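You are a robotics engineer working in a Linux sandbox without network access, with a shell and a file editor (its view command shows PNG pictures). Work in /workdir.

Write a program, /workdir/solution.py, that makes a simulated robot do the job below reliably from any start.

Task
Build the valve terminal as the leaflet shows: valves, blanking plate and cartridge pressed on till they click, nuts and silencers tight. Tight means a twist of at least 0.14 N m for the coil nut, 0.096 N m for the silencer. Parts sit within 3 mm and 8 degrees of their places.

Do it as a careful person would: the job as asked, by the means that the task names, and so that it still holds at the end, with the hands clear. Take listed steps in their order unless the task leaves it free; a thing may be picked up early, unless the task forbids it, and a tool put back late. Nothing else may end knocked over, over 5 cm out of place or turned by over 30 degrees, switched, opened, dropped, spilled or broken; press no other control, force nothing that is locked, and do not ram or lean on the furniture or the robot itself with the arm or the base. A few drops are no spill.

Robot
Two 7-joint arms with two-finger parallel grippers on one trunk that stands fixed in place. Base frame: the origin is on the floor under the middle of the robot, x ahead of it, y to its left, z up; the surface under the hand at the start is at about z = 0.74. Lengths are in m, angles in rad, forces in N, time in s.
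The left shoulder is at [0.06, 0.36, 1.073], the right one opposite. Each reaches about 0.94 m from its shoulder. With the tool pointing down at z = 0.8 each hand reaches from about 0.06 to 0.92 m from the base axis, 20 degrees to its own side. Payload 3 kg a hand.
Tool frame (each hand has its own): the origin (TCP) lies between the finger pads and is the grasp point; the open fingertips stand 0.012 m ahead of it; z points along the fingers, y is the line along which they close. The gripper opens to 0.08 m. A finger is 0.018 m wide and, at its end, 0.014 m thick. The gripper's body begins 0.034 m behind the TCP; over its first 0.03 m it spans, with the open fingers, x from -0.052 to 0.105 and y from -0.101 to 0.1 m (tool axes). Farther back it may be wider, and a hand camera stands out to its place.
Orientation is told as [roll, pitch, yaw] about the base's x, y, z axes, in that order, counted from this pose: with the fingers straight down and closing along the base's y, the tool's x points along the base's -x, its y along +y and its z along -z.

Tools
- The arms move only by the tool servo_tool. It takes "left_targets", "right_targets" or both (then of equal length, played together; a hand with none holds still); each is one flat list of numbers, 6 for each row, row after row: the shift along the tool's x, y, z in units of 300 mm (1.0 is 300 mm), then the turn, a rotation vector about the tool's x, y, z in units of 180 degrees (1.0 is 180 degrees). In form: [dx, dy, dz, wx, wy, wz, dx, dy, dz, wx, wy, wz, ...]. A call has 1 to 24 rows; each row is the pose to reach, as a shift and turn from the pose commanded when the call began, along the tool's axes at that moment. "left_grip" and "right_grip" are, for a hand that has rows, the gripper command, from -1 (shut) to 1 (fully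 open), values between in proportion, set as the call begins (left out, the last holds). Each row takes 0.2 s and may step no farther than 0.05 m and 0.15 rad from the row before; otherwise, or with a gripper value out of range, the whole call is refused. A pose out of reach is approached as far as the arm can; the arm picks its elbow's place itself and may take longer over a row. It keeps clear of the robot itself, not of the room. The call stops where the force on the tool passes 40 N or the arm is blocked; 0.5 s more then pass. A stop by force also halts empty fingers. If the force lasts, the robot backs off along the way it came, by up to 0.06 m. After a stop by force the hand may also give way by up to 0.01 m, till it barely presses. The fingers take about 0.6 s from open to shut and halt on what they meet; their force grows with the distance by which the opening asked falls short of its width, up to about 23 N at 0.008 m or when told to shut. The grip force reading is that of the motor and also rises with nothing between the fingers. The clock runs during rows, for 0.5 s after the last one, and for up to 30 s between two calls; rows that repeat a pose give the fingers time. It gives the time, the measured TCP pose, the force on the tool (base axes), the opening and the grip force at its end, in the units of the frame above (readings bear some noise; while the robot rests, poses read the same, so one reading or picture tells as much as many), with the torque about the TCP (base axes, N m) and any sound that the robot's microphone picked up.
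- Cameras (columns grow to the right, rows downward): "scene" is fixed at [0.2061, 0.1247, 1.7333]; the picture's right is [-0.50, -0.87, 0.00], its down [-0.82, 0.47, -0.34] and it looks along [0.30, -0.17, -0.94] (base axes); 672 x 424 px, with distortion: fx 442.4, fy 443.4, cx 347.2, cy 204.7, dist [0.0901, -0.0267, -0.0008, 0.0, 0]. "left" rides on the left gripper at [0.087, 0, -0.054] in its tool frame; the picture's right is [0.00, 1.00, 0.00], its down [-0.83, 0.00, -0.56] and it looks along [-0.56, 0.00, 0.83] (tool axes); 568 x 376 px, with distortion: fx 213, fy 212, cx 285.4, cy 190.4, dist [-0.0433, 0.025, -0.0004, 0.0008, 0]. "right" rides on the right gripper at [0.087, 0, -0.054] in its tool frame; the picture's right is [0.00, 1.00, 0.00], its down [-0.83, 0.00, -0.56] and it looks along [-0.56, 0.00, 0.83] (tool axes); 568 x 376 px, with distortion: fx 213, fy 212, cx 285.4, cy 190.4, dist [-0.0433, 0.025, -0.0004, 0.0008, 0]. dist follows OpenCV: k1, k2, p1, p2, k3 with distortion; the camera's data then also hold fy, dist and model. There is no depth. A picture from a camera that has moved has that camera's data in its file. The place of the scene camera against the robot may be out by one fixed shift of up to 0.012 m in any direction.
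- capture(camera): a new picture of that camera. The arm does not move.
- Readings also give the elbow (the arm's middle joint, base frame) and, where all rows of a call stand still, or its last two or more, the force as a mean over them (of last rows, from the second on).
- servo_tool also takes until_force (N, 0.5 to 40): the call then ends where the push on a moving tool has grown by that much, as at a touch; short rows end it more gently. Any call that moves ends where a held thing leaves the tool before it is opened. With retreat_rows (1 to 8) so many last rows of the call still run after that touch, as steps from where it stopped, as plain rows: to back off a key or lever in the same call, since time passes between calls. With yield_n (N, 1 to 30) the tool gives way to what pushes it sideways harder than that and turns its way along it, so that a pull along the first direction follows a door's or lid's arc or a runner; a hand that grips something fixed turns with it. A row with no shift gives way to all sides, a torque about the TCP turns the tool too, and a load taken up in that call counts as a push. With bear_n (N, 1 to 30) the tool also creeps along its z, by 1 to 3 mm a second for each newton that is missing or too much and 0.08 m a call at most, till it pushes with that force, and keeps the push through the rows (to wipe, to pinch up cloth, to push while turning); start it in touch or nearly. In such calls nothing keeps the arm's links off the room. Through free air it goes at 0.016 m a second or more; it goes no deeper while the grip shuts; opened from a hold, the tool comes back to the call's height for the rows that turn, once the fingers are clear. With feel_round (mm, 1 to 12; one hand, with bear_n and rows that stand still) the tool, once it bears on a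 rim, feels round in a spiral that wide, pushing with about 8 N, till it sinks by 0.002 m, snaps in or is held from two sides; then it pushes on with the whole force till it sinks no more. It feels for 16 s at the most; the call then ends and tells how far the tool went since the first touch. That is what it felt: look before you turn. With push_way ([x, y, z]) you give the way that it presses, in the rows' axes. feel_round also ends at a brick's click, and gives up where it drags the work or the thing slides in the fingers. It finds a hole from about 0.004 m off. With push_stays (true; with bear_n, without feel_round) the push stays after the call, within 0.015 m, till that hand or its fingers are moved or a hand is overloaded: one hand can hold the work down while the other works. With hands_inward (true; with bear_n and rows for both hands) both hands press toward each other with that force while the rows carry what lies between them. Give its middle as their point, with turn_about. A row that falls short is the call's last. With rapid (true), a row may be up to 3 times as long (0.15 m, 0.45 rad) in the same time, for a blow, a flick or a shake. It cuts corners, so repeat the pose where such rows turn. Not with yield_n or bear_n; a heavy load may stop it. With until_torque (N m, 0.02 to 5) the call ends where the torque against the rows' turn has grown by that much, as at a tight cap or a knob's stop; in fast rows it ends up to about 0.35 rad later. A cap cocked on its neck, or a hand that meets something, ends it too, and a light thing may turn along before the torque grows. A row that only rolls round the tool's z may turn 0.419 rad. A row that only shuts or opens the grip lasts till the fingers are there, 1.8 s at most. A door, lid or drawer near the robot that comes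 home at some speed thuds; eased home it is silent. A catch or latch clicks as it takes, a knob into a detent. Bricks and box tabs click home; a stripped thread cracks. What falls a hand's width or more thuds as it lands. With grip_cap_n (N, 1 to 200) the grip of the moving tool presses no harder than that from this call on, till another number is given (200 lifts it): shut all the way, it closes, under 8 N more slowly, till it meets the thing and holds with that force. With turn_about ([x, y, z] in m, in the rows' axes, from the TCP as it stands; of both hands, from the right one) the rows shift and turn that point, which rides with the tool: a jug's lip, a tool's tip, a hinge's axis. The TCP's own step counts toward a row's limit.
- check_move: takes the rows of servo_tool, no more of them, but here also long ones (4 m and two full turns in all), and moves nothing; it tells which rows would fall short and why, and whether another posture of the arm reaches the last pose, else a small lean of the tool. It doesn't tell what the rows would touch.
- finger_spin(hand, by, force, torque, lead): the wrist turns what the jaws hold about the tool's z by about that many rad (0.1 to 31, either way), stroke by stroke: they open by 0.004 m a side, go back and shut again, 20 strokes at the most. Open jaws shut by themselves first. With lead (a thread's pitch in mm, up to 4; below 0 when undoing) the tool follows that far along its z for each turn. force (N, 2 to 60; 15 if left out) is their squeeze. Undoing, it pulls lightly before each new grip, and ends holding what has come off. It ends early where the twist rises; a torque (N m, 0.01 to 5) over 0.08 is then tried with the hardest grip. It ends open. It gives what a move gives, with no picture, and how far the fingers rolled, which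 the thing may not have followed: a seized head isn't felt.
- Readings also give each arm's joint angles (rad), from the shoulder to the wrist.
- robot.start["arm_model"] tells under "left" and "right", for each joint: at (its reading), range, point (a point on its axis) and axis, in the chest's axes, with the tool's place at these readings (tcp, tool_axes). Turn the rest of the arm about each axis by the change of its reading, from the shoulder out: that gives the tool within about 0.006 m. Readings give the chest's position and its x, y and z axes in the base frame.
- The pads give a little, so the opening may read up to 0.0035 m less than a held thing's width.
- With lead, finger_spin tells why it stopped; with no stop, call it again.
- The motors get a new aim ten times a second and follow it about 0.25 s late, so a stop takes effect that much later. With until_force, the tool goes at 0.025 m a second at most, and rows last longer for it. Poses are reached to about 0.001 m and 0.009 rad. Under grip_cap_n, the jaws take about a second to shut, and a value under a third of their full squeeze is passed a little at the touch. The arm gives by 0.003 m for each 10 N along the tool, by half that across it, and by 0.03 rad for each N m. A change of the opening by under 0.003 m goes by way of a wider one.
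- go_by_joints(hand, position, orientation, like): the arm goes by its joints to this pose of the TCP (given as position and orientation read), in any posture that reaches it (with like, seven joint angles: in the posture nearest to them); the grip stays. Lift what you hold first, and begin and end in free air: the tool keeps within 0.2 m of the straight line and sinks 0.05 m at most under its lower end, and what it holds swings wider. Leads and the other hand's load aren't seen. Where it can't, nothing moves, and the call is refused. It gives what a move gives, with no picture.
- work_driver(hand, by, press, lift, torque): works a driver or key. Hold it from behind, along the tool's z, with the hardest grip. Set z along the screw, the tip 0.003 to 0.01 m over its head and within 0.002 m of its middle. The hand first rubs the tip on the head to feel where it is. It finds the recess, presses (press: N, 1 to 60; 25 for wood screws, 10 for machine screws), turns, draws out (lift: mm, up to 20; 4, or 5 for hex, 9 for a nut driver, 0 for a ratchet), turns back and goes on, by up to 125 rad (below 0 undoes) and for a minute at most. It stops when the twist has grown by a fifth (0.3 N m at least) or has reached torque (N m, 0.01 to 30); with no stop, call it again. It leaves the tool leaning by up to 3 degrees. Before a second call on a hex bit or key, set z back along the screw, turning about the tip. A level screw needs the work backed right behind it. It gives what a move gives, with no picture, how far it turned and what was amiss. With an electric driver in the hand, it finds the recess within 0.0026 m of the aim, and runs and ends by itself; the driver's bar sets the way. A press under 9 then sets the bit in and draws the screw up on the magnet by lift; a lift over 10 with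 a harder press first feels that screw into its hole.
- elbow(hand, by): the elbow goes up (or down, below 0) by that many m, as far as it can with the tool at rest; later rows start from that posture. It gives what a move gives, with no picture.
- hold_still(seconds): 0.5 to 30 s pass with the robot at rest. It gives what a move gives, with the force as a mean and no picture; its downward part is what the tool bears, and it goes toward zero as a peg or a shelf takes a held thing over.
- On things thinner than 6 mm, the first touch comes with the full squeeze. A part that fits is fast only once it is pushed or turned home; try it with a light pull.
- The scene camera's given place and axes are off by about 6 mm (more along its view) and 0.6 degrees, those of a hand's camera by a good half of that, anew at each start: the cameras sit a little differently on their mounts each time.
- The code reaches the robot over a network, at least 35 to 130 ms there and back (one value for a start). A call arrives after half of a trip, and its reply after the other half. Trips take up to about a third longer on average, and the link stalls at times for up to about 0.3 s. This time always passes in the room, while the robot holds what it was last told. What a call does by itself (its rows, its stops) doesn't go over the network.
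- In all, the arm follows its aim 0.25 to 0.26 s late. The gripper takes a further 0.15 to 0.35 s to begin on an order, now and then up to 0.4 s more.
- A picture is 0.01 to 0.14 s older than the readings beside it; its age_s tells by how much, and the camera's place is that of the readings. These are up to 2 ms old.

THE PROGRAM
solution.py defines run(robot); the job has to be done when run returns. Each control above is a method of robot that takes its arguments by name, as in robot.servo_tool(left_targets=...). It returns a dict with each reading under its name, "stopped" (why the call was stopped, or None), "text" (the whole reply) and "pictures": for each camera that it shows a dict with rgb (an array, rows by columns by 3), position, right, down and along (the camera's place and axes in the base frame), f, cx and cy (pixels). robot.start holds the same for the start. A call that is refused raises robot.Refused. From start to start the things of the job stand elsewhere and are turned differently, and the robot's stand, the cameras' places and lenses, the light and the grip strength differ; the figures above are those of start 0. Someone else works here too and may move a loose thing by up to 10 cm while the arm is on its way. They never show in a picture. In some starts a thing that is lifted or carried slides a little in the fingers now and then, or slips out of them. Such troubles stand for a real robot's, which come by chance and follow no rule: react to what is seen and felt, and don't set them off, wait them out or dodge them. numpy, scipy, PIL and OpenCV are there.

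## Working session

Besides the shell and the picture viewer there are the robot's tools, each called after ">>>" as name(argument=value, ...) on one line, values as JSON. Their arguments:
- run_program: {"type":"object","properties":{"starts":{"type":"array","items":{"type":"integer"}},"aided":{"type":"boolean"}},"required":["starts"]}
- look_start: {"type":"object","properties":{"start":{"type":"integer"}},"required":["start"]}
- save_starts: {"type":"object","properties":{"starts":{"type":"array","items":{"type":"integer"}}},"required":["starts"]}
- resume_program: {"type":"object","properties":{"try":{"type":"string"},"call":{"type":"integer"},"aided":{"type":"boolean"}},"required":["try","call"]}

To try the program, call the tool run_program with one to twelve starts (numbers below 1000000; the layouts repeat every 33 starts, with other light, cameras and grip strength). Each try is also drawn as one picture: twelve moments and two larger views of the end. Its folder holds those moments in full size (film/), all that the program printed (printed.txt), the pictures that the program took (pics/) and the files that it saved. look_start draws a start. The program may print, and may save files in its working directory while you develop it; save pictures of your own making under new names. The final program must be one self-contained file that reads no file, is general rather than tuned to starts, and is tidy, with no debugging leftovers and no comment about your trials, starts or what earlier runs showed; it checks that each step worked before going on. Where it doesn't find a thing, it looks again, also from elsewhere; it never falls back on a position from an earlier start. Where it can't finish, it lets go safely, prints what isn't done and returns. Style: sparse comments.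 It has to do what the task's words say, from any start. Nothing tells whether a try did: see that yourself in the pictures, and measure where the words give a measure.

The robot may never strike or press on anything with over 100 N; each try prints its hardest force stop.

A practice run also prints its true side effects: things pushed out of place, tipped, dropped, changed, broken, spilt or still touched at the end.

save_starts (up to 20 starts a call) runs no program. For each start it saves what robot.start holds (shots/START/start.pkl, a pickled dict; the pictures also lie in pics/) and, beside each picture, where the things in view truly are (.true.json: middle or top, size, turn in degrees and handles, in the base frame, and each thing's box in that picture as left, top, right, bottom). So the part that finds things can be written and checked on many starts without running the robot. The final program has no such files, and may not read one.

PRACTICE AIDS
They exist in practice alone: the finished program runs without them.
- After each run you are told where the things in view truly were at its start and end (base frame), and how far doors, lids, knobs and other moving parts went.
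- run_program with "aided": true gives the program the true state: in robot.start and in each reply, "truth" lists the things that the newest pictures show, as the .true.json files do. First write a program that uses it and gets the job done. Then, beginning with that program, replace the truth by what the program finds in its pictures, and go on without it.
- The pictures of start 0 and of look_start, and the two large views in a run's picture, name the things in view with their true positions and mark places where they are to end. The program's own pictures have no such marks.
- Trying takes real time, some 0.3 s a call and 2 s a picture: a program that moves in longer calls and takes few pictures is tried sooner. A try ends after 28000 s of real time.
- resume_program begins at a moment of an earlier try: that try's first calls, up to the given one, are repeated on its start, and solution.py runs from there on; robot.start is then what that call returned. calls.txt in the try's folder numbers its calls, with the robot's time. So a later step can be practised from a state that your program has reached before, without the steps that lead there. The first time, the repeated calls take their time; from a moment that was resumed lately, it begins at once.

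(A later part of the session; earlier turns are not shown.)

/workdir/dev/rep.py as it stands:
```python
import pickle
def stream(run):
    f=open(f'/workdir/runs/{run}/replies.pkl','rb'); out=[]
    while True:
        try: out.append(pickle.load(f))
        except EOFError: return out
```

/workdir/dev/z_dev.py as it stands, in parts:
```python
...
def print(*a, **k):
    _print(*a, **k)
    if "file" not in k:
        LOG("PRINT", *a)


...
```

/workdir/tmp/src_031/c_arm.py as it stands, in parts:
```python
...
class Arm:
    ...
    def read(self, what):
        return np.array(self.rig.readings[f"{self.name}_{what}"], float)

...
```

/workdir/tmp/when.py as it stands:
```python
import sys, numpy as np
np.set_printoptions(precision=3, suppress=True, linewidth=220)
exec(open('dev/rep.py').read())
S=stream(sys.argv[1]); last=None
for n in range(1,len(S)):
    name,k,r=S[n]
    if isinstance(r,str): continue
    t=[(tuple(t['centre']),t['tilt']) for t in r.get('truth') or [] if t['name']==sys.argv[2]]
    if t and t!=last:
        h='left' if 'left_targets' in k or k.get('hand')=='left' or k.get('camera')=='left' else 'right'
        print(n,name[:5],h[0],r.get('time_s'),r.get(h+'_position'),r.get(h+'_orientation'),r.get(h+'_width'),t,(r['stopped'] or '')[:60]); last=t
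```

>>> run_program(starts=[2024,2025,2026,2027,2028,2029,2030,2031,2032,2033,2034,1048], aided=true)

```text
start 2024: the program ran to its end; ended at 1108 s after 707 calls; force stops 0; side effects: none; picture: runs/035_start2024/film.png
truly, at the start (base frame, m): solenoid coil middle [0.562, -0.255, 0.764], turned 118.0 degrees; solenoid coil middle [0.568, -0.108, 0.764], turned -90.0 degrees; solenoid coil middle [0.808, -0.348, 0.764], turned -35.0 degrees; red valve middle [0.714, 0.077, 0.781], turned -90.0 degrees; yellow valve middle [0.501, -0.153, 0.781], turned -123.0 degrees; green valve middle [0.512, 0.12, 0.781], turned 171.0 degrees; coil nut middle [0.505, -0.003, 0.754], turned -118.0 degrees; coil nut middle [0.462, -0.015, 0.746], turned 124.0 degrees; coil nut middle [0.592, -0.153, 0.754], turned 38.0 degrees; blanking plate middle [0.524, -0.05, 0.756], turned 104.0 degrees; silencer middle [0.806, -0.087, 0.766], turned -143.0 degrees; silencer middle [0.626, -0.355, 0.766], turned 42.0 degrees; supply cartridge middle [0.799, -0.274, 0.763], turned -133.0 degrees; lab shirt middle [0.607, 0.341, 0.79]; valve manifold middle [0.691, -0.14, 0.77], turned -90.0 degrees; valve kit board middle [0.656, -0.14, 0.748], turned -90.0 degrees
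truly, at the end (base frame, m): solenoid coil middle [0.726, -0.115, 0.826], turned -95.0 degrees; solenoid coil middle [0.726, -0.066, 0.826], turned -94.0 degrees; solenoid coil middle [0.726, -0.166, 0.826], turned -92.0 degrees; red valve middle [0.713, -0.065, 0.819], turned -92.0 degrees; yellow valve middle [0.713, -0.115, 0.819], turned -92.0 degrees; green valve middle [0.713, -0.165, 0.819], turned -92.0 degrees; coil nut middle [0.719, -0.165, 0.848], turned 49.0 degrees; coil nut middle [0.719, -0.065, 0.848], turned -58.0 degrees; coil nut middle [0.719, -0.115, 0.848], turned -160.0 degrees; blanking plate middle [0.713, -0.215, 0.795], turned -90.0 degrees; silencer middle [0.658, -0.078, 0.798], turned -119.0 degrees; silencer middle [0.658, -0.202, 0.798], turned 18.0 degrees; supply cartridge middle [0.658, -0.14, 0.795], turned -118.0 degrees; lab shirt middle [0.607, 0.341, 0.79]; folded lab shirt middle [0.655, -0.594, 0.769], turned -89.0 degrees; wash basket middle [0.721, 0.335, 0.77], turned 90.0 degrees
The valve terminal is built.
sim 1108 s, cpu 38 s, 707 calls

start 2025: the program ran to its end; ended at 1171 s after 711 calls; force stops 0; side effects: none; picture: runs/035_start2025/film.png
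truly, at the start (base frame, m): solenoid coil middle [0.539, 0.076, 0.764], turned -137.0 degrees; solenoid coil middle [0.729, -0.204, 0.764], turned 35.0 degrees; solenoid coil middle [0.647, -0.232, 0.764], turned 171.0 degrees; red valve middle [0.718, 0.264, 0.781], turned 7.0 degrees; yellow valve middle [0.429, 0.126, 0.778], turned 115.0 degrees; green valve middle [0.493, -0.073, 0.781], turned 137.0 degrees; coil nut middle [0.756, -0.025, 0.754], turned -17.0 degrees; coil nut middle [0.446, 0.231, 0.754], turned -134.0 degrees; coil nut middle [0.418, -0.074, 0.746], turned 25.0 degrees; blanking plate middle [0.752, 0.205, 0.756], turned -61.0 degrees; silencer middle [0.564, 0.308, 0.759], turned -112.0 degrees; silencer middle [0.45, -0.132, 0.766], turned -149.0 degrees; supply cartridge middle [0.467, 0.05, 0.763], turned -81.0 degrees; lab shirt middle [0.557, 0.491, 0.79]; valve manifold middle [0.641, 0.01, 0.77], turned -90.0 degrees; wash basket middle [0.671, 0.485, 0.77], turned 90.0 degrees
truly, at the end (base frame, m): solenoid coil middle [0.676, 0.085, 0.826], turned -92.0 degrees; solenoid coil middle [0.676, -0.015, 0.826], turned -92.0 degrees; solenoid coil middle [0.676, 0.034, 0.826], turned -92.0 degrees; red valve middle [0.663, 0.085, 0.819], turned -92.0 degrees; yellow valve middle [0.663, 0.035, 0.819], turned -92.0 degrees; green valve middle [0.663, -0.015, 0.819], turned -92.0 degrees; coil nut middle [0.669, 0.085, 0.848], turned -169.0 degrees; coil nut middle [0.669, -0.015, 0.848], turned 126.0 degrees; coil nut middle [0.669, 0.035, 0.848], turned -120.0 degrees; blanking plate middle [0.663, -0.065, 0.795], turned -91.0 degrees; silencer middle [0.608, -0.052, 0.798], turned 158.0 degrees; silencer middle [0.608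, 0.072, 0.798], turned -150.0 degrees; supply cartridge middle [0.608, 0.01, 0.795], turned -99.0 degrees; lab shirt middle [0.557, 0.491, 0.79]; folded lab shirt middle [0.605, -0.444, 0.769], turned -89.0 degrees; lab shirt middle [0.777, 0.492, 0.79]
The valve terminal is built.
sim 1171 s, cpu 41 s, 711 calls

start 2026: the program ran to its end; ended at 1350 s after 815 calls; force stops 0; side effects: none; picture: runs/035_start2026/film.png
truly, at the start (base frame, m): solenoid coil middle [0.465, -0.132, 0.764], turned -7.0 degrees; solenoid coil middle [0.547, -0.166, 0.764], turned -19.0 degrees; solenoid coil middle [0.484, -0.205, 0.764], turned 155.0 degrees; red valve middle [0.428, 0.077, 0.778], turned 130.0 degrees; yellow valve middle [0.738, 0.111, 0.781], turned 150.0 degrees; green valve middle [0.428, 0.136, 0.778], turned 72.0 degrees; coil nut middle [0.593, 0.301, 0.75], turned -133.0 degrees; coil nut middle [0.53, -0.069, 0.754], turned -158.0 degrees; coil nut middle [0.417, -0.089, 0.746], turned -105.0 degrees; blanking plate middle [0.493, 0.27, 0.756], turned 6.0 degrees; silencer middle [0.537, 0.257, 0.766], turned 30.0 degrees; silencer middle [0.767, 0.013, 0.766], turned 91.0 degrees; supply cartridge middle [0.433, -0.211, 0.756], turned -122.0 degrees; lab shirt middle [0.557, 0.491, 0.79]; valve manifold middle [0.641, 0.01, 0.77], turned -90.0 degrees; wash basket middle [0.671, 0.485, 0.77], turned 90.0 degrees
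truly, at the end (base frame, m): solenoid coil middle [0.677, 0.085, 0.826], turned -93.0 degrees; solenoid coil middle [0.676, 0.034, 0.826], turned -93.0 degrees; solenoid coil middle [0.676, -0.015, 0.826], turned -93.0 degrees; red valve middle [0.663, 0.085, 0.819], turned -92.0 degrees; yellow valve middle [0.663, 0.035, 0.819], turned -92.0 degrees; green valve middle [0.663, -0.015, 0.819], turned -92.0 degrees; coil nut middle [0.669, -0.015, 0.848], turned 13.0 degrees; coil nut middle [0.669, 0.085, 0.848], turned -106.0 degrees; coil nut middle [0.669, 0.035, 0.848], turned 102.0 degrees; blanking plate middle [0.663, -0.065, 0.795], turned -90.0 degrees; silencer middle [0.608, -0.052, 0.798], turned -16.0 degrees; silencer middle [0.608, 0.072, 0.798], turned -52.0 degrees; supply cartridge middle [0.608, 0.01, 0.795], turned -150.0 degrees; lab shirt middle [0.557, 0.491, 0.79]; folded lab shirt middle [0.605, -0.444, 0.769], turned -89.0 degrees; lab shirt middle [0.777, 0.492, 0.79]
Mishap: the silencer slipped out of the fingers.
The valve terminal is built.
sim 1350 s, cpu 59 s, 815 calls

start 2027: the program ran to its end; ended at 1214 s after 726 calls; force stops 1, the hardest at 40 N; side effects: none; picture: runs/035_start2027/film.png
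truly, at the start (base frame, m): solenoid coil middle [0.527, 0.052, 0.764], turned -91.0 degrees; solenoid coil middle [0.661, -0.172, 0.764], turned 37.0 degrees; solenoid coil middle [0.807, -0.067, 0.764], turned -166.0 degrees; red valve middle [0.472, 0.099, 0.773], turned -169.0 degrees; yellow valve middle [0.708, 0.363, 0.775], turned -86.0 degrees; green valve middle [0.547, 0.31, 0.781], turned 0.0 degrees; coil nut middle [0.501, 0.192, 0.754], turned 123.0 degrees; coil nut middle [0.779, -0.011, 0.754], turned 151.0 degrees; coil nut middle [0.642, 0.317, 0.754], turned -162.0 degrees; blanking plate middle [0.803, 0.303, 0.756], turned -65.0 degrees; silencer middle [0.57, -0.007, 0.766], turned -56.0 degrees; silencer middle [0.51, -0.058, 0.766], turned -119.0 degrees; supply cartridge middle [0.704, -0.094, 0.763], turned -117.0 degrees; lab shirt middle [0.607, 0.541, 0.79]; valve manifold middle [0.691, 0.06, 0.77], turned -90.0 degrees; wash basket middle [0.721, 0.535, 0.77], turned 90.0 degrees
truly, at the end (base frame, m): solenoid coil middle [0.725, 0.134, 0.826], turned -93.0 degrees; solenoid coil middle [0.725, 0.036, 0.826], turned -90.0 degrees; solenoid coil middle [0.725, 0.085, 0.826], turned -93.0 degrees; red valve middle [0.713, 0.135, 0.819], turned -92.0 degrees; yellow valve middle [0.713, 0.085, 0.819], turned -92.0 degrees; green valve middle [0.713, 0.035, 0.819], turned -92.0 degrees; coil nut middle [0.719, 0.135, 0.848], turned -168.0 degrees; coil nut middle [0.719, 0.035, 0.848], turned 76.0 degrees; coil nut middle [0.719, 0.085, 0.848], turned 164.0 degrees; blanking plate middle [0.713, -0.015, 0.795], turned -90.0 degrees; silencer middle [0.658, -0.002, 0.798], turned 77.0 degrees; silencer middle [0.658, 0.122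, 0.798], turned 133.0 degrees; supply cartridge middle [0.658, 0.06, 0.795], turned -114.0 degrees; lab shirt middle [0.607, 0.541, 0.79]; folded lab shirt middle [0.655, -0.394, 0.769], turned -89.0 degrees; folded lab shirt middle [0.672, -0.389, 0.749], turned -91.0 degrees
The valve terminal is built.
sim 1214 s, cpu 51 s, 726 calls

start 2028: the program ran to its end; ended at 1211 s after 757 calls; force stops 0; side effects: none; picture: runs/035_start2028/film.png
truly, at the start (base frame, m): solenoid coil middle [0.696, -0.174, 0.764], turned -62.0 degrees; solenoid coil middle [0.446, -0.165, 0.764], turned 153.0 degrees; solenoid coil middle [0.557, -0.276, 0.764], turned 40.0 degrees; red valve middle [0.468, -0.098, 0.781], turned -88.0 degrees; yellow valve middle [0.398, 0.059, 0.781], turned -76.0 degrees; green valve middle [0.696, -0.046, 0.781], turned 80.0 degrees; coil nut middle [0.393, -0.077, 0.754], turned 138.0 degrees; coil nut middle [0.442, -0.03, 0.754], turned 83.0 degrees; coil nut middle [0.382, -0.322, 0.75], turned -81.0 degrees; blanking plate middle [0.535, 0.096, 0.756], turned -70.0 degrees; silencer middle [0.49, 0.209, 0.759], turned 162.0 degrees; silencer middle [0.699, -0.318, 0.766], turned -21.0 degrees; supply cartridge middle [0.364, -0.019, 0.756], turned 96.0 degrees; lab shirt middle [0.727, 0.391, 0.79]; wash basket middle [0.621, 0.385, 0.77], turned 90.0 degrees; lab shirt middle [0.507, 0.391, 0.79]
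truly, at the end (base frame, m): solenoid coil middle [0.625, -0.115, 0.826], turned -92.0 degrees; solenoid coil middle [0.625, -0.016, 0.826], turned -93.0 degrees; solenoid coil middle [0.625, -0.066, 0.826], turned -92.0 degrees; red valve middle [0.613, -0.015, 0.819], turned -92.0 degrees; yellow valve middle [0.613, -0.065, 0.819], turned -92.0 degrees; green valve middle [0.613, -0.115, 0.819], turned -92.0 degrees; coil nut middle [0.619, -0.065, 0.848], turned -10.0 degrees; coil nut middle [0.619, -0.015, 0.848], turned 100.0 degrees; coil nut middle [0.619, -0.115, 0.848], turned 113.0 degrees; blanking plate middle [0.613, -0.165, 0.795], turned -90.0 degrees; silencer middle [0.558, -0.152, 0.798], turned -5.0 degrees; silencer middle [0.558, -0.028, 0.798], turned 11.0 degrees; supply cartridge middle [0.558, -0.09, 0.795], turned 78.0 degrees; lab shirt middle [0.727, 0.391, 0.79]; lab shirt middle [0.507, 0.391, 0.79]; folded lab shirt middle [0.555, -0.544, 0.769], turned -89.0 degrees
The valve terminal is built.
sim 1211 s, cpu 41 s, 757 calls

start 2029: the program ran to its end; ended at 987 s after 596 calls; force stops 0; side effects: none; picture: runs/035_start2029/film.png
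truly, at the start (base frame, m): solenoid coil middle [0.455, -0.064, 0.764], turned 25.0 degrees; solenoid coil middle [0.74, -0.384, 0.764], turned -117.0 degrees; solenoid coil middle [0.446, -0.314, 0.764], turned 139.0 degrees; red valve middle [0.687, 0.096, 0.781], turned 141.0 degrees; yellow valve middle [0.485, -0.148, 0.781], turned -64.0 degrees; green valve middle [0.754, 0.086, 0.781], turned 81.0 degrees; coil nut middle [0.535, -0.377, 0.754], turned 151.0 degrees; coil nut middle [0.418, -0.222, 0.746], turned 2.0 degrees; coil nut middle [0.541, 0.091, 0.754], turned -29.0 degrees; blanking plate middle [0.43, 0.101, 0.754], turned -153.0 degrees; silencer middle [0.598, 0.084, 0.766], turned 32.0 degrees; silencer middle [0.556, -0.119, 0.766], turned 120.0 degrees; supply cartridge middle [0.758, -0.308, 0.763], turned -128.0 degrees; valve manifold middle [0.641, -0.14, 0.77], turned -90.0 degrees; valve kit board middle [0.606, -0.14, 0.748], turned -90.0 degrees; lab shirt middle [0.557, 0.341, 0.79]
truly, at the end (base frame, m): solenoid coil middle [0.676, -0.116, 0.826], turned -94.0 degrees; solenoid coil middle [0.675, -0.165, 0.826], turned -91.0 degrees; solenoid coil middle [0.676, -0.066, 0.826], turned -94.0 degrees; red valve middle [0.663, -0.065, 0.819], turned -92.0 degrees; yellow valve middle [0.663, -0.115, 0.819], turned -92.0 degrees; green valve middle [0.663, -0.165, 0.819], turned -92.0 degrees; coil nut middle [0.669, -0.115, 0.848], turned 80.0 degrees; coil nut middle [0.669, -0.065, 0.848], turned 20.0 degrees; coil nut middle [0.669, -0.165, 0.848], turned 80.0 degrees; blanking plate middle [0.663, -0.215, 0.795], turned -90.0 degrees; silencer middle [0.608, -0.202, 0.798], turned -13.0 degrees; silencer middle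 [0.608, -0.078, 0.798], turned 116.0 degrees; supply cartridge middle [0.608, -0.14, 0.795], turned -113.0 degrees; lab shirt middle [0.557, 0.341, 0.79]; folded lab shirt middle [0.605, -0.594, 0.769], turned -89.0 degrees; lab shirt middle [0.777, 0.341, 0.79]
The valve terminal is built.
sim 987 s, cpu 35 s, 596 calls

start 2030: the program ran to its end; ended at 1679 s after 1081 calls; force stops 0; side effects: none; picture: runs/035_start2030/film.png
truly, at the start (base frame, m): solenoid coil middle [0.37, -0.165, 0.756], turned -169.0 degrees; solenoid coil middle [0.401, -0.078, 0.764], turned -2.0 degrees; solenoid coil middle [0.458, -0.326, 0.764], turned -142.0 degrees; red valve middle [0.708, 0.01, 0.781], turned 21.0 degrees; yellow valve middle [0.429, 0.098, 0.781], turned -90.0 degrees; green valve middle [0.398, 0.157, 0.781], turned -141.0 degrees; coil nut middle [0.377, 0.055, 0.746], turned -138.0 degrees; coil nut middle [0.449, -0.176, 0.754], turned -60.0 degrees; coil nut middle [0.46, -0.264, 0.754], turned -111.0 degrees; blanking plate middle [0.641, 0.124, 0.756], turned -32.0 degrees; silencer middle [0.707, -0.067, 0.766], turned 133.0 degrees; silencer middle [0.676, -0.282, 0.766], turned -136.0 degrees; supply cartridge middle [0.548, -0.258, 0.763], turned 123.0 degrees; valve manifold middle [0.591, -0.09, 0.77], turned -90.0 degrees; valve kit board middle [0.556, -0.09, 0.748], turned -90.0 degrees; lab shirt middle [0.507, 0.391, 0.79]
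truly, at the end (base frame, m): solenoid coil middle [0.626, -0.065, 0.826], turned -94.0 degrees; solenoid coil middle [0.626, -0.116, 0.826], turned -94.0 degrees; solenoid coil middle [0.626, -0.015, 0.826], turned -93.0 degrees; red valve middle [0.613, -0.015, 0.819], turned -92.0 degrees; yellow valve middle [0.613, -0.065, 0.819], turned -92.0 degrees; green valve middle [0.613, -0.115, 0.819], turned -91.0 degrees; coil nut middle [0.619, -0.115, 0.848], turned -130.0 degrees; coil nut middle [0.619, -0.065, 0.848], turned 129.0 degrees; coil nut middle [0.619, -0.015, 0.848], turned 58.0 degrees; blanking plate middle [0.613, -0.165, 0.795], turned -90.0 degrees; silencer middle [0.668, -0.027, 0.758], turned -138.0 degrees; silencer middle [0.558, -0.028, 0.798], turned -115.0 degrees; supply cartridge middle [0.558, -0.09, 0.795], turned 135.0 degrees; lab shirt middle [0.727, 0.391, 0.79]; lab shirt middle [0.507, 0.391, 0.79]; folded lab shirt middle [0.555, -0.544, 0.769], turned -89.0 degrees
Mishap: the blanking plate slipped out of the fingers.
Mishap: found no silencer that the fingers can get at.
Mishap: found no silencer that the fingers can get at.
Mishap: found no silencer that the fingers can get at.
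Mishap: found no silencer that the fingers can get at.
Mishap: found no silencer that the fingers can get at.
Mishap: found no silencer that the fingers can get at.
Mishap: found no silencer that the fingers can get at.
Not done: silencer.
sim 1679 s, cpu 112 s, 1081 calls

start 2031: the program ran to its end; ended at 1213 s after 716 calls; force stops 0; side effects: none; picture: runs/035_start2031/film.png
truly, at the start (base frame, m): solenoid coil middle [0.485, 0.056, 0.763], turned -135.0 degrees; solenoid coil middle [0.568, -0.175, 0.764], turned 133.0 degrees; solenoid coil middle [0.464, -0.081, 0.753], turned 85.0 degrees; red valve middle [0.529, 0.117, 0.781], turned -88.0 degrees; yellow valve middle [0.623, 0.141, 0.781], turned -169.0 degrees; green valve middle [0.699, 0.1, 0.781], turned -118.0 degrees; coil nut middle [0.773, 0.13, 0.754], turned 12.0 degrees; coil nut middle [0.721, 0.16, 0.754], turned 84.0 degrees; coil nut middle [0.637, 0.075, 0.754], turned 70.0 degrees; blanking plate middle [0.472, -0.007, 0.748], turned 167.0 degrees; silencer middle [0.593, -0.102, 0.766], turned 92.0 degrees; silencer middle [0.742, -0.321, 0.766], turned -166.0 degrees; supply cartridge middle [0.714, -0.286, 0.763], turned -73.0 degrees; lab shirt middle [0.607, 0.391, 0.79]; valve manifold middle [0.691, -0.09, 0.77], turned -90.0 degrees; valve kit board middle [0.656, -0.09, 0.748], turned -90.0 degrees
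truly, at the end (base frame, m): solenoid coil middle [0.725, -0.065, 0.826], turned -92.0 degrees; solenoid coil middle [0.726, -0.016, 0.826], turned -93.0 degrees; solenoid coil middle [0.726, -0.115, 0.826], turned -92.0 degrees; red valve middle [0.713, -0.015, 0.819], turned -92.0 degrees; yellow valve middle [0.713, -0.065, 0.819], turned -92.0 degrees; green valve middle [0.713, -0.115, 0.819], turned -91.0 degrees; coil nut middle [0.719, -0.115, 0.848], turned -34.0 degrees; coil nut middle [0.719, -0.065, 0.848], turned 63.0 degrees; coil nut middle [0.719, -0.015, 0.848], turned -168.0 degrees; blanking plate middle [0.713, -0.165, 0.795], turned -91.0 degrees; silencer middle [0.658, -0.028, 0.798], turned 67.0 degrees; silencer middle [0.658, -0.152, 0.798], turned -74.0 degrees; supply cartridge middle [0.658, -0.09, 0.795], turned -51.0 degrees; lab shirt middle [0.607, 0.391, 0.79]; folded lab shirt middle [0.655, -0.544, 0.769], turned -89.0 degrees; wash basket middle [0.721, 0.385, 0.77], turned 90.0 degrees
Mishap: something is in the way to the blanking plate.
Mishap: the coil nut slipped out of the fingers.
The valve terminal is built.
sim 1213 s, cpu 41 s, 716 calls

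start 2032: the program ran to its end; ended at 874 s after 513 calls; force stops 0; side effects: none; picture: runs/035_start2032/film.png
truly, at the start (base frame, m): solenoid coil middle [0.602, -0.351, 0.764], turned -112.0 degrees; solenoid coil middle [0.826, -0.381, 0.764], turned 102.0 degrees; solenoid coil middle [0.598, -0.293, 0.764], turned -162.0 degrees; red valve middle [0.513, 0.101, 0.775], turned 24.0 degrees; yellow valve middle [0.572, -0.061, 0.781], turned -170.0 degrees; green valve middle [0.861, -0.094, 0.781], turned 10.0 degrees; coil nut middle [0.534, -0.196, 0.751], turned 33.0 degrees; coil nut middle [0.853, -0.011, 0.754], turned -168.0 degrees; coil nut middle [0.841, -0.226, 0.754], turned -3.0 degrees; blanking plate middle [0.741, 0.064, 0.756], turned -77.0 degrees; silencer middle [0.582, -0.207, 0.766], turned 130.0 degrees; silencer middle [0.523, -0.355, 0.759], turned -65.0 degrees; supply cartridge middle [0.675, -0.314, 0.763], turned -76.0 degrees; folded lab shirt middle [0.705, -0.594, 0.769], turned -89.0 degrees; valve kit board middle [0.706, -0.14, 0.748], turned -90.0 degrees; lab shirt middle [0.657, 0.341, 0.79]
truly, at the end (base frame, m): solenoid coil middle [0.776, -0.115, 0.826], turned -92.0 degrees; solenoid coil middle [0.776, -0.165, 0.826], turned -89.0 degrees; solenoid coil middle [0.776, -0.065, 0.826], turned -93.0 degrees; red valve middle [0.763, -0.065, 0.819], turned -92.0 degrees; yellow valve middle [0.763, -0.115, 0.819], turned -92.0 degrees; green valve middle [0.763, -0.165, 0.819], turned -90.0 degrees; coil nut middle [0.769, -0.115, 0.848], turned -47.0 degrees; coil nut middle [0.853, -0.011, 0.754], turned -168.0 degrees; coil nut middle [0.769, -0.065, 0.848], turned -63.0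 degrees; blanking plate middle [0.763, -0.215, 0.795], turned -90.0 degrees; silencer middle [0.582, -0.207, 0.766], turned 130.0 degrees; silencer middle [0.523, -0.355, 0.759], turned -65.0 degrees; supply cartridge middle [0.675, -0.314, 0.763], turned -76.0 degrees; lab shirt middle [0.657, 0.341, 0.79]; folded lab shirt middle [0.705, -0.594, 0.769], turned -89.0 degrees; wash basket middle [0.771, 0.335, 0.77], turned 90.0 degrees
Mishap: found no coil nut that the fingers can get at.
Mishap: found no coil nut that the fingers can get at.
Mishap: found no coil nut that the fingers can get at.
Mishap: found no coil nut that the fingers can get at.
Mishap: found no coil nut that the fingers can get at.
Mishap: found no coil nut that the fingers can get at.
Mishap: found no coil nut that the fingers can get at.
Not done: coil nut, cartridge, silencer, silencer.
sim 874 s, cpu 69 s, 513 calls

start 2033: the program ran to its end; ended at 1223 s after 760 calls; force stops 0; side effects: none; picture: runs/035_start2033/film.png
truly, at the start (base frame, m): solenoid coil middle [0.795, -0.144, 0.764], turned -165.0 degrees; solenoid coil middle [0.482, -0.254, 0.762], turned -95.0 degrees; solenoid coil middle [0.567, -0.266, 0.764], turned 145.0 degrees; red valve middle [0.658, 0.17, 0.781], turned 93.0 degrees; yellow valve middle [0.601, 0.075, 0.781], turned -94.0 degrees; green valve middle [0.79, 0.014, 0.781], turned 155.0 degrees; coil nut middle [0.589, 0.004, 0.754], turned -176.0 degrees; coil nut middle [0.476, -0.148, 0.746], turned -71.0 degrees; coil nut middle [0.57, -0.212, 0.754], turned 11.0 degrees; blanking plate middle [0.747, 0.121, 0.756], turned 117.0 degrees; silencer middle [0.52, -0.034, 0.766], turned -10.0 degrees; silencer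 middle [0.531, -0.111, 0.766], turned -88.0 degrees; supply cartridge middle [0.608, -0.151, 0.763], turned 171.0 degrees; lab shirt middle [0.607, 0.391, 0.79]; valve manifold middle [0.691, -0.09, 0.77], turned -90.0 degrees; valve kit board middle [0.656, -0.09, 0.748], turned -90.0 degrees
truly, at the end (base frame, m): solenoid coil middle [0.726, -0.065, 0.826], turned -89.0 degrees; solenoid coil middle [0.726, -0.115, 0.826], turned -93.0 degrees; solenoid coil middle [0.726, -0.015, 0.826], turned -91.0 degrees; red valve middle [0.713, -0.015, 0.819], turned -92.0 degrees; yellow valve middle [0.713, -0.065, 0.819], turned -89.0 degrees; green valve middle [0.713, -0.115, 0.819], turned -92.0 degrees; coil nut middle [0.719, -0.065, 0.848], turned -17.0 degrees; coil nut middle [0.719, -0.115, 0.848], turned 118.0 degrees; coil nut middle [0.719, -0.015, 0.848], turned 123.0 degrees; blanking plate middle [0.713, -0.165, 0.795], turned -90.0 degrees; silencer middle [0.658, -0.152, 0.798], turned -99.0 degrees; silencer middle [0.658, -0.028, 0.798], turned -51.0 degrees; supply cartridge middle [0.658, -0.09, 0.795], turned 170.0 degrees; lab shirt middle [0.607, 0.391, 0.79]; folded lab shirt middle [0.655, -0.544, 0.769], turned -89.0 degrees; wash basket middle [0.721, 0.385, 0.77], turned 90.0 degrees
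Mishap: the green valve slipped out of the fingers.
The valve terminal is built.
sim 1223 s, cpu 47 s, 760 calls

start 2034: the program ran to its end; ended at 1288 s after 806 calls; force stops 0; side effects: none; picture: runs/035_start2034/film.png
truly, at the start (base frame, m): solenoid coil middle [0.557, 0.144, 0.764], turned 170.0 degrees; solenoid coil middle [0.534, -0.163, 0.763], turned -141.0 degrees; solenoid coil middle [0.681, -0.198, 0.764], turned 77.0 degrees; red valve middle [0.647, 0.111, 0.781], turned 159.0 degrees; yellow valve middle [0.625, -0.065, 0.781], turned 118.0 degrees; green valve middle [0.833, -0.019, 0.781], turned -16.0 degrees; coil nut middle [0.514, -0.026, 0.746], turned -68.0 degrees; coil nut middle [0.862, -0.086, 0.754], turned -167.0 degrees; coil nut middle [0.651, 0.044, 0.754], turned 140.0 degrees; blanking plate middle [0.839, 0.275, 0.756], turned 161.0 degrees; silencer middle [0.679, 0.184, 0.766], turned -16.0 degrees; silencer middle [0.552, -0.097, 0.766], turned 146.0 degrees; supply cartridge middle [0.858, -0.201, 0.763], turned -38.0 degrees; folded lab shirt middle [0.705, -0.444, 0.769], turned -89.0 degrees; lab shirt middle [0.657, 0.491, 0.79]; folded lab shirt middle [0.722, -0.439, 0.749], turned -91.0 degrees
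truly, at the end (base frame, m): solenoid coil middle [0.776, 0.085, 0.826], turned -93.0 degrees; solenoid coil middle [0.776, -0.016, 0.826], turned -94.0 degrees; solenoid coil middle [0.775, 0.035, 0.826], turned -92.0 degrees; red valve middle [0.763, 0.085, 0.819], turned -92.0 degrees; yellow valve middle [0.763, 0.035, 0.819], turned -92.0 degrees; green valve middle [0.763, -0.015, 0.819], turned -92.0 degrees; coil nut middle [0.769, 0.085, 0.848], turned 0.0 degrees; coil nut middle [0.769, -0.015, 0.848], turned 117.0 degrees; coil nut middle [0.769, 0.035, 0.848], turned -140.0 degrees; blanking plate middle [0.763, -0.065, 0.795], turned -90.0 degrees; silencer middle [0.708, -0.052, 0.798], turned -174.0 degrees; silencer middle [0.708, 0.072, 0.798], turned 129.0 degrees; supply cartridge middle [0.708, 0.01, 0.795], turned -21.0 degrees; lab shirt middle [0.657, 0.491, 0.79]; folded lab shirt middle [0.705, -0.444, 0.769], turned -89.0 degrees; folded lab shirt middle [0.722, -0.439, 0.749], turned -91.0 degrees
The valve terminal is built.
sim 1288 s, cpu 47 s, 806 calls

start 1048: the program ran to its end; ended at 1244 s after 766 calls; force stops 0; side effects: none; picture: runs/035_start1048/film.png
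truly, at the start (base frame, m): solenoid coil middle [0.601, -0.169, 0.764], turned -123.0 degrees; solenoid coil middle [0.552, -0.225, 0.764], turned -82.0 degrees; solenoid coil middle [0.57, -0.101, 0.764], turned -57.0 degrees; red valve middle [0.623, 0.167, 0.781], turned -178.0 degrees; yellow valve middle [0.5, 0.212, 0.781], turned 47.0 degrees; green valve middle [0.563, 0.036, 0.781], turned 0.0 degrees; coil nut middle [0.774, 0.246, 0.754], turned 21.0 degrees; coil nut middle [0.613, -0.223, 0.754], turned 24.0 degrees; coil nut middle [0.699, 0.268, 0.754], turned 138.0 degrees; blanking plate middle [0.568, 0.183, 0.756], turned -83.0 degrees; silencer middle [0.783, 0.114, 0.766], turned -95.0 degrees; silencer middle [0.6, -0.029, 0.766], turned 53.0 degrees; supply cartridge middle [0.52, -0.155, 0.763], turned 115.0 degrees; valve manifold middle [0.691, 0.01, 0.77], turned -90.0 degrees; lab shirt middle [0.607, 0.491, 0.79]; valve kit board middle [0.656, 0.01, 0.748], turned -90.0 degrees
truly, at the end (base frame, m): solenoid coil middle [0.726, 0.084, 0.826], turned -93.0 degrees; solenoid coil middle [0.726, -0.015, 0.826], turned -92.0 degrees; solenoid coil middle [0.726, 0.034, 0.826], turned -92.0 degrees; red valve middle [0.713, 0.085, 0.819], turned -92.0 degrees; yellow valve middle [0.713, 0.035, 0.819], turned -92.0 degrees; green valve middle [0.713, -0.015, 0.819], turned -92.0 degrees; coil nut middle [0.719, -0.015, 0.848], turned 29.0 degrees; coil nut middle [0.719, 0.035, 0.848], turned -47.0 degrees; coil nut middle [0.719, 0.085, 0.848], turned 117.0 degrees; blanking plate middle [0.713, -0.065, 0.795], turned -90.0 degrees; silencer middle [0.658, 0.072, 0.798], turned 111.0 degrees; silencer middle [0.658, -0.052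, 0.798], turned -7.0 degrees; supply cartridge middle [0.658, 0.01, 0.795], turned 117.0 degrees; lab shirt middle [0.607, 0.491, 0.79]; folded lab shirt middle [0.655, -0.444, 0.769], turned -89.0 degrees; folded lab shirt middle [0.672, -0.439, 0.749], turned -91.0 degrees
The valve terminal is built.
sim 1244 s, cpu 39 s, 766 calls
```

```bash
cd /workdir; for r in 2030 2032; do grep "plan\|PRINT\|doubt" runs/035_start$r/log.txt | cut -c1-150 | uniq -f3; echo; done; python3 tmp/when.py 035_start2030 silencer | cut -c1-210 | awk 'NR<3 || !/\(0.707, -0.067, 0.766\), 0/' | head -12
```

```text
  22   32.0 plan silencer 0.31 0 right 1.50 [115.32  23.19  14.3 ] 0.00 7.50 [-125.   60.    0.]
  24   52.1 doubt silencer -0.00 0.59
  31   59.9 plan red valve None 0 right 1.12 [116.62 100.01  11.8 ] 0.00 0.00 [22. 75. 38.]
  53  100.8 plan yellow valve None 0 right 0.56 [-161.97  188.25   11.8 ] 0.00 0.00 [22. 25. 38.]
  69  125.3 plan green valve None 0 right 0.60 [-192.82  247.05   11.8 ] 0.00 0.00 [ 22. -25.  38.]
  84  148.4 plan blanking plate 2.73 0 left 1.66 [ 50.21 214.02   7.8 ] 0.00 7.50 [-85. 190.   0.]
  95  172.8 plan blanking plate None 0 right 3.03 [-87.1  189.16   7.88] 0.00 7.50 [ 22. -75.  38.]
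 103  192.3 PRINT Mishap: the blanking plate slipped out of the fingers.
 111  206.2 plan blanking plate None 0 right 3.43 [-84.67 184.66   7.8 ] 0.00 7.50 [ 22. -75.  38.]
 126  236.8 plan coil None 0 right 0.82 [-137.23 -230.21   15.8 ] 0.00 0.00 [28. 75. 62.]
 143  267.5 plan coil None 0 right 1.41 [-221.59  -68.06    7.8 ] 0.00 0.00 [28. 25. 62.]
 161  297.4 plan coil None 0 right 1.40 [-189.66    4.66   15.8 ] 0.00 0.00 [ 28. -25.  62.]
 173  317.8 plan coil nut None 0 right -0.08 [-130.86 -174.01    6.  ] 0.00 0.00 [28. 75. 94.]
 309  526.9 plan coil nut None 0 right -0.12 [-141.91  -86.02    6.  ] 0.00 0.00 [28. 25. 94.]
 438  729.4 plan coil nut None 0 right 1.47 [-213.65  145.04   -2.  ] 0.00 0.00 [ 28. -25.  94.]
 555  919.2 plan cartridge None 0 right 0.88 [ -42.94 -168.     28.9 ] 0.00 7.50 [-33.   0.  31.]
 577  945.8 plan silencer None 0 right 0.93 [  84.77 -192.03   14.3 ] 0.00 0.00 [-33.  62.  31.]
 730 1155.2 PRINT Mishap: found no silencer that the fingers can get at.
1081 1679.3 PRINT Not done: silencer.
1081 1679.3 PRINT sim 1679 s, cpu 112 s, 1081 calls

  22   32.5 plan coil nut -0.11 0 right 2.75 [ 99.91 -86.05   6.  ] 0.00 0.00 [-125.    -0.     0.1]
  31   70.2 plan red valve 1.09 0 right 1.45 [-222.    243.23    7.47] 18.89 7.50 [-135.  180.    0.]
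  42   98.0 plan red valve None 0 right 1.09 [-135.38  179.94   11.85] 0.00 0.00 [22. 75. 38.]
  57  120.2 plan yellow valve None 0 right 0.90 [-169.01   79.2    11.8 ] 0.00 0.00 [22. 25. 38.]
  74  144.2 plan green valve None 0 right 3.97 [119.83  46.01  11.8 ] 0.00 22.50 [ 22. -25.  38.]
  94  172.0 plan blanking plate 3.22 0 left 2.03 [  0.2  204.17   7.8 ] 0.00 0.00 [-85. 190.   0.]
 105  195.7 plan blanking plate None 0 right 3.92 [-82.1  187.37   7.88] 0.00 7.50 [ 22. -75.  38.]
 121  225.7 plan coil None 0 right 1.27 [-144.93 -146.82   15.8 ] 0.00 0.00 [28. 75. 62.]
 149  272.5 plan coil None 0 right 2.20 [-145.9  -209.31   15.8 ] 0.00 0.00 [28. 25. 62.]
 166  303.2 plan coil 1.79 0 right 4.96 [  91.51 -239.96   15.8 ] 0.00 22.50 [-125.  -140.     0.1]
 178  329.8 plan coil None 0 right 1.79 [-124.79 -140.73   15.91] 0.00 0.00 [ 28. -25.  62.]
 193  354.8 plan coil nut None 0 right 0.54 [-125.21    0.57    6.12] 0.00 0.00 [28. 75. 94.]
 317  552.1 plan coil nut 0.43 0 right 2.63 [-206.33  -56.47    2.72] 31.14 15.00 [-123.74    0.73    2.55]
 328  571.8 plan coil nut None 0 right 0.45 [-123.19    1.14    6.13] 0.00 0.00 [28. 25. 94.]
 444  761.9 PRINT Mishap: found no coil nut that the fingers can get at.
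 513  874.1 PRINT Not done: coil nut, cartridge, silencer, silencer.
 513  874.1 PRINT sim 874 s, cpu 69 s, 513 calls

1 servo r 3.8 [0.6, -0.5677, 1.1493] [0.0, 0.0, 0.0] 0.08 [((0.707, -0.067, 0.766), 0), ((0.676, -0.282, 0.766), 0)] 
23 servo r 52.1 [0.7066, -0.0659, 0.8361] [0.0, -0.126, 0.347] 0.0235 [((0.668, -0.027, 0.758), 90), ((0.676, -0.282, 0.766), 0)] 
583 servo r 954.7 [0.6759, -0.2819, 0.7835] [0.0, 0.009, -0.87] 0.0144 [((0.668, -0.027, 0.758), 90), ((0.676, -0.282, 0.767), 1)] 
584 servo r 959.5 [0.5573, -0.0287, 0.8301] [0.0, 0.007, -0.522] 0.0144 [((0.668, -0.027, 0.758), 90), ((0.557, -0.029, 0.813), 1)] 
586 servo r 960.6 [0.5575, -0.0284, 0.825] [0.0, 0.007, -0.522] 0.0144 [((0.668, -0.027, 0.758), 90), ((0.557, -0.029, 0.808), 1)] 
587 servo r 962.1 [0.5581, -0.028, 0.8174] [0.0, 0.007, -0.522] 0.0143 [((0.668, -0.027, 0.758), 90), ((0.558, -0.028, 0.8), 0)] stopped in row 3 (right hand): the force on the tool changed
619 servo r 1005.9 [0.5579, -0.028, 0.8148] [0.001, -0.002, -0.63] 0.0153 [((0.668, -0.027, 0.758), 90), ((0.558, -0.028, 0.799), 0)] 
665 servo r 1066.0 [0.558, -0.028, 0.8149] [0.0, 0.005, -0.636] 0.0147 [((0.668, -0.027, 0.758), 90), ((0.558, -0.028, 0.798), 0)] 
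```

```bash
cd /workdir && python3 dev/t_total.py $(cd runs; ls -d 035*); grep -B4 -A2 "40 N" runs/035_start2027/log.txt | cut -c1-170; grep -B3 -A2 "in the way" runs/035_start2031/log.txt | cut -c1-170
```

```text
coil nut
 grip 18 16°/19(37)
 grip 21 16°/18(35) 17°/18(37) 19°/19(35) 18°/20(29)
 grip 24 18°/18(38) 19°/17(39) 16°/21(26) 19°/20(29) 19°/23(26) 19°/21(29) 17°/16(41) 17°/20(29) 16°/17(35)
 grip 27 21°/21(29) 15°/22(12) 21°/24(23) 21°/23(23) 20°/24(23) 18°/22(26) 20°/19(32) 19°/22(26)
 grip 30 19°/22(23)
 grip 33 20°/23(18) 22°/23(23) 21°/22(29)
 grip 36 22°/26(16) 19°/25(13) 17°/23(10)
 grip 39 20°/27(12) 20°/27(8) 19°/27(9) 18°/25(9) 22°/29(7) 21°/25(7)
silencer
 grip 21 -5°/16(12) -3°/16(18)
 grip 24 0°/17(7) 0°/16(7) 0°/17(9) -1°/18(7) 0°/16(15)
 grip 27 0°/18(7) -1°/17(7) 1°/18(10) 0°/22(7) 0°/18(7) 1°/20(7)
 grip 33 -1°/19(7) 1°/22(7)
 grip 36 0°/21(7) 0°/20(7)
 grip 39 0°/16(8) 0°/22(7) 0°/28(7) 0°/23(7)
 302  554.4 roll 0.09  [ 28.04  75.   110.68] 21.10 [ 0.59 -0.2   2.5 ] 0.27 3 yaw -169
 302  554.4 tight True 12 [0.21 0.21 0.22 0.27 0.31]
 307  560.9 press [0.09 0.42 3.81] [-1.3 -0.2  0.1] 3
 308  562.1 press [-0.15 -0.4   6.68] [-1.2  0.  -0. ] 3
 309  563.0 STOP stopped in row 2 (left hand): the force on the tool passed its limit at 40 N (the readings are from after the stop); the commanded pose is now the measur
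 309  563.0 heard: snap
 309  563.0 press [-0.6  0.3  1.4] [-1.3  0.1 -1.2] 4
  74  124.2 heard: snap
  74  124.2 touch [-0.41  0.42  1.32] [ 1.81  2.19 -8.7 ]
  75  125.8 plan blanking plate 3.23 0 right 3.65 [-219.02   82.86   -0.2 ] 0.00 7.50 [-135.   50.    0.]
  80  135.8 PRINT Mishap: something is in the way to the blanking plate.
  83  143.1 berth right [ 0.07  0.05 -0.45  1.82  0.02  1.27 -0.38] [-0.09 -0.48  0.4 ]
  84  144.7 unwound [-0.33  0.06 -0.04  1.8   0.    1.28 -0.38] 0.81
```

```bash
cd /workdir && cat dev/replay.py; ls runs/035_start2030/pics | grep png | head -22 | tr '\n' ' '; python3 - <<'E'
exec(open('dev/rep.py').read())
S=stream('035_start2030')
print([t for t in S[31][2]['truth'] if t['name']=='silencer'])
import cv2,numpy as np,glob
fs=sorted(glob.glob('runs/035_start2030/pics/0[0-9][0-9]_*.png'))[13:17]; print(fs)
ims=[cv2.imread(f) for f in fs]
cv2.imwrite('tmp/m3.png',np.vstack([np.hstack(ims[:2]),np.hstack(ims[2:])]))
E
```

```text
"""replay(run, upto) -> (namespace, job): the run's own program, fed with its recorded replies."""
import pickle, glob, os, re, numpy as np, cv2
exec(open('/workdir/dev/rep.py').read())
class Halt(BaseException): pass
def pictures(run):
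    return sorted((f for f in glob.glob(f'/workdir/runs/{run}/pics/*.png') if not os.path.basename(f).startswith('000_')), key=lambda f:int(os.path.basename(f).split('_')[0]))
class Replay:
    class Refused(Exception): pass
    def __init__(s, run, upto, hook=None):
        s.s=stream(run); s.start=s.s[0]; s.i=0; s.upto=upto; s.pics=pictures(run); s.k=0; s.hook=hook
    def __getattr__(s,name):
        def call(**k):
            s.i+=1
            if s.i>s.upto or s.i>=len(s.s): raise Halt()
            n,kk,r=s.s[s.i]
            assert n==name,(s.i,n,name)
            if isinstance(r,str): raise s.Refused(r)
            for c,p in r.get('pictures',{}).items():
                f=s.pics[s.k]; s.k+=1; assert c in f,(f,c)
                p['rgb']=cv2.imread(f)[...,::-1].copy()
            return r
        return call
def program(run,log=None):
    src=open(f'/workdir/runs/{run}/solution.py').read()
    src=src[:src.index('import pickle, time, traceback')]
    ns={'LOG':log or (lambda *a:None),'TRUTH':lambda *a:None,'YAW':lambda *a:None}
    exec(compile(src,'sol','exec'),ns)
    return ns
def replay(run,upto,patch=None,log=None):
    ns=program(run,log); robot=Replay(run,upto)
    if patch: patch(ns,robot)
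    job=ns['Job'](robot)
    try: job.build()
    except (Halt, ns["Mishap"]): pass
    return ns,job,robot
000_left.png 000_right.png 000_scene.png 004_left.png 006_left.png 008_left.png 011_left.png 013_left.png 017_right.png 020_right.png 022_right.png 024_right.png 027_right.png 030_right.png 033_right.png 036_right.png 038_right.png 041_right.png 048_right.png 057_right.png 069_right.png 076_right.png [{'name': 'silencer', 'centre': [0.668, -0.027, 0.758], 'size': [0.019, 0.019, 0.037], 'yaw': -138.0, 'tilt': 90, 'foot_top_z': [0.748, 0.767]}, {'name': 'silencer', 'centre': [0.676, -0.282, 0.766], 'size': [0.019, 0.019, 0.037], 'yaw': -136.0, 'tilt': 0, 'foot_top_z': [0.748, 0.785]}]
['runs/035_start2030/pics/030_right.png', 'runs/035_start2030/pics/033_right.png', 'runs/035_start2030/pics/036_right.png', 'runs/035_start2030/pics/038_right.png']
```

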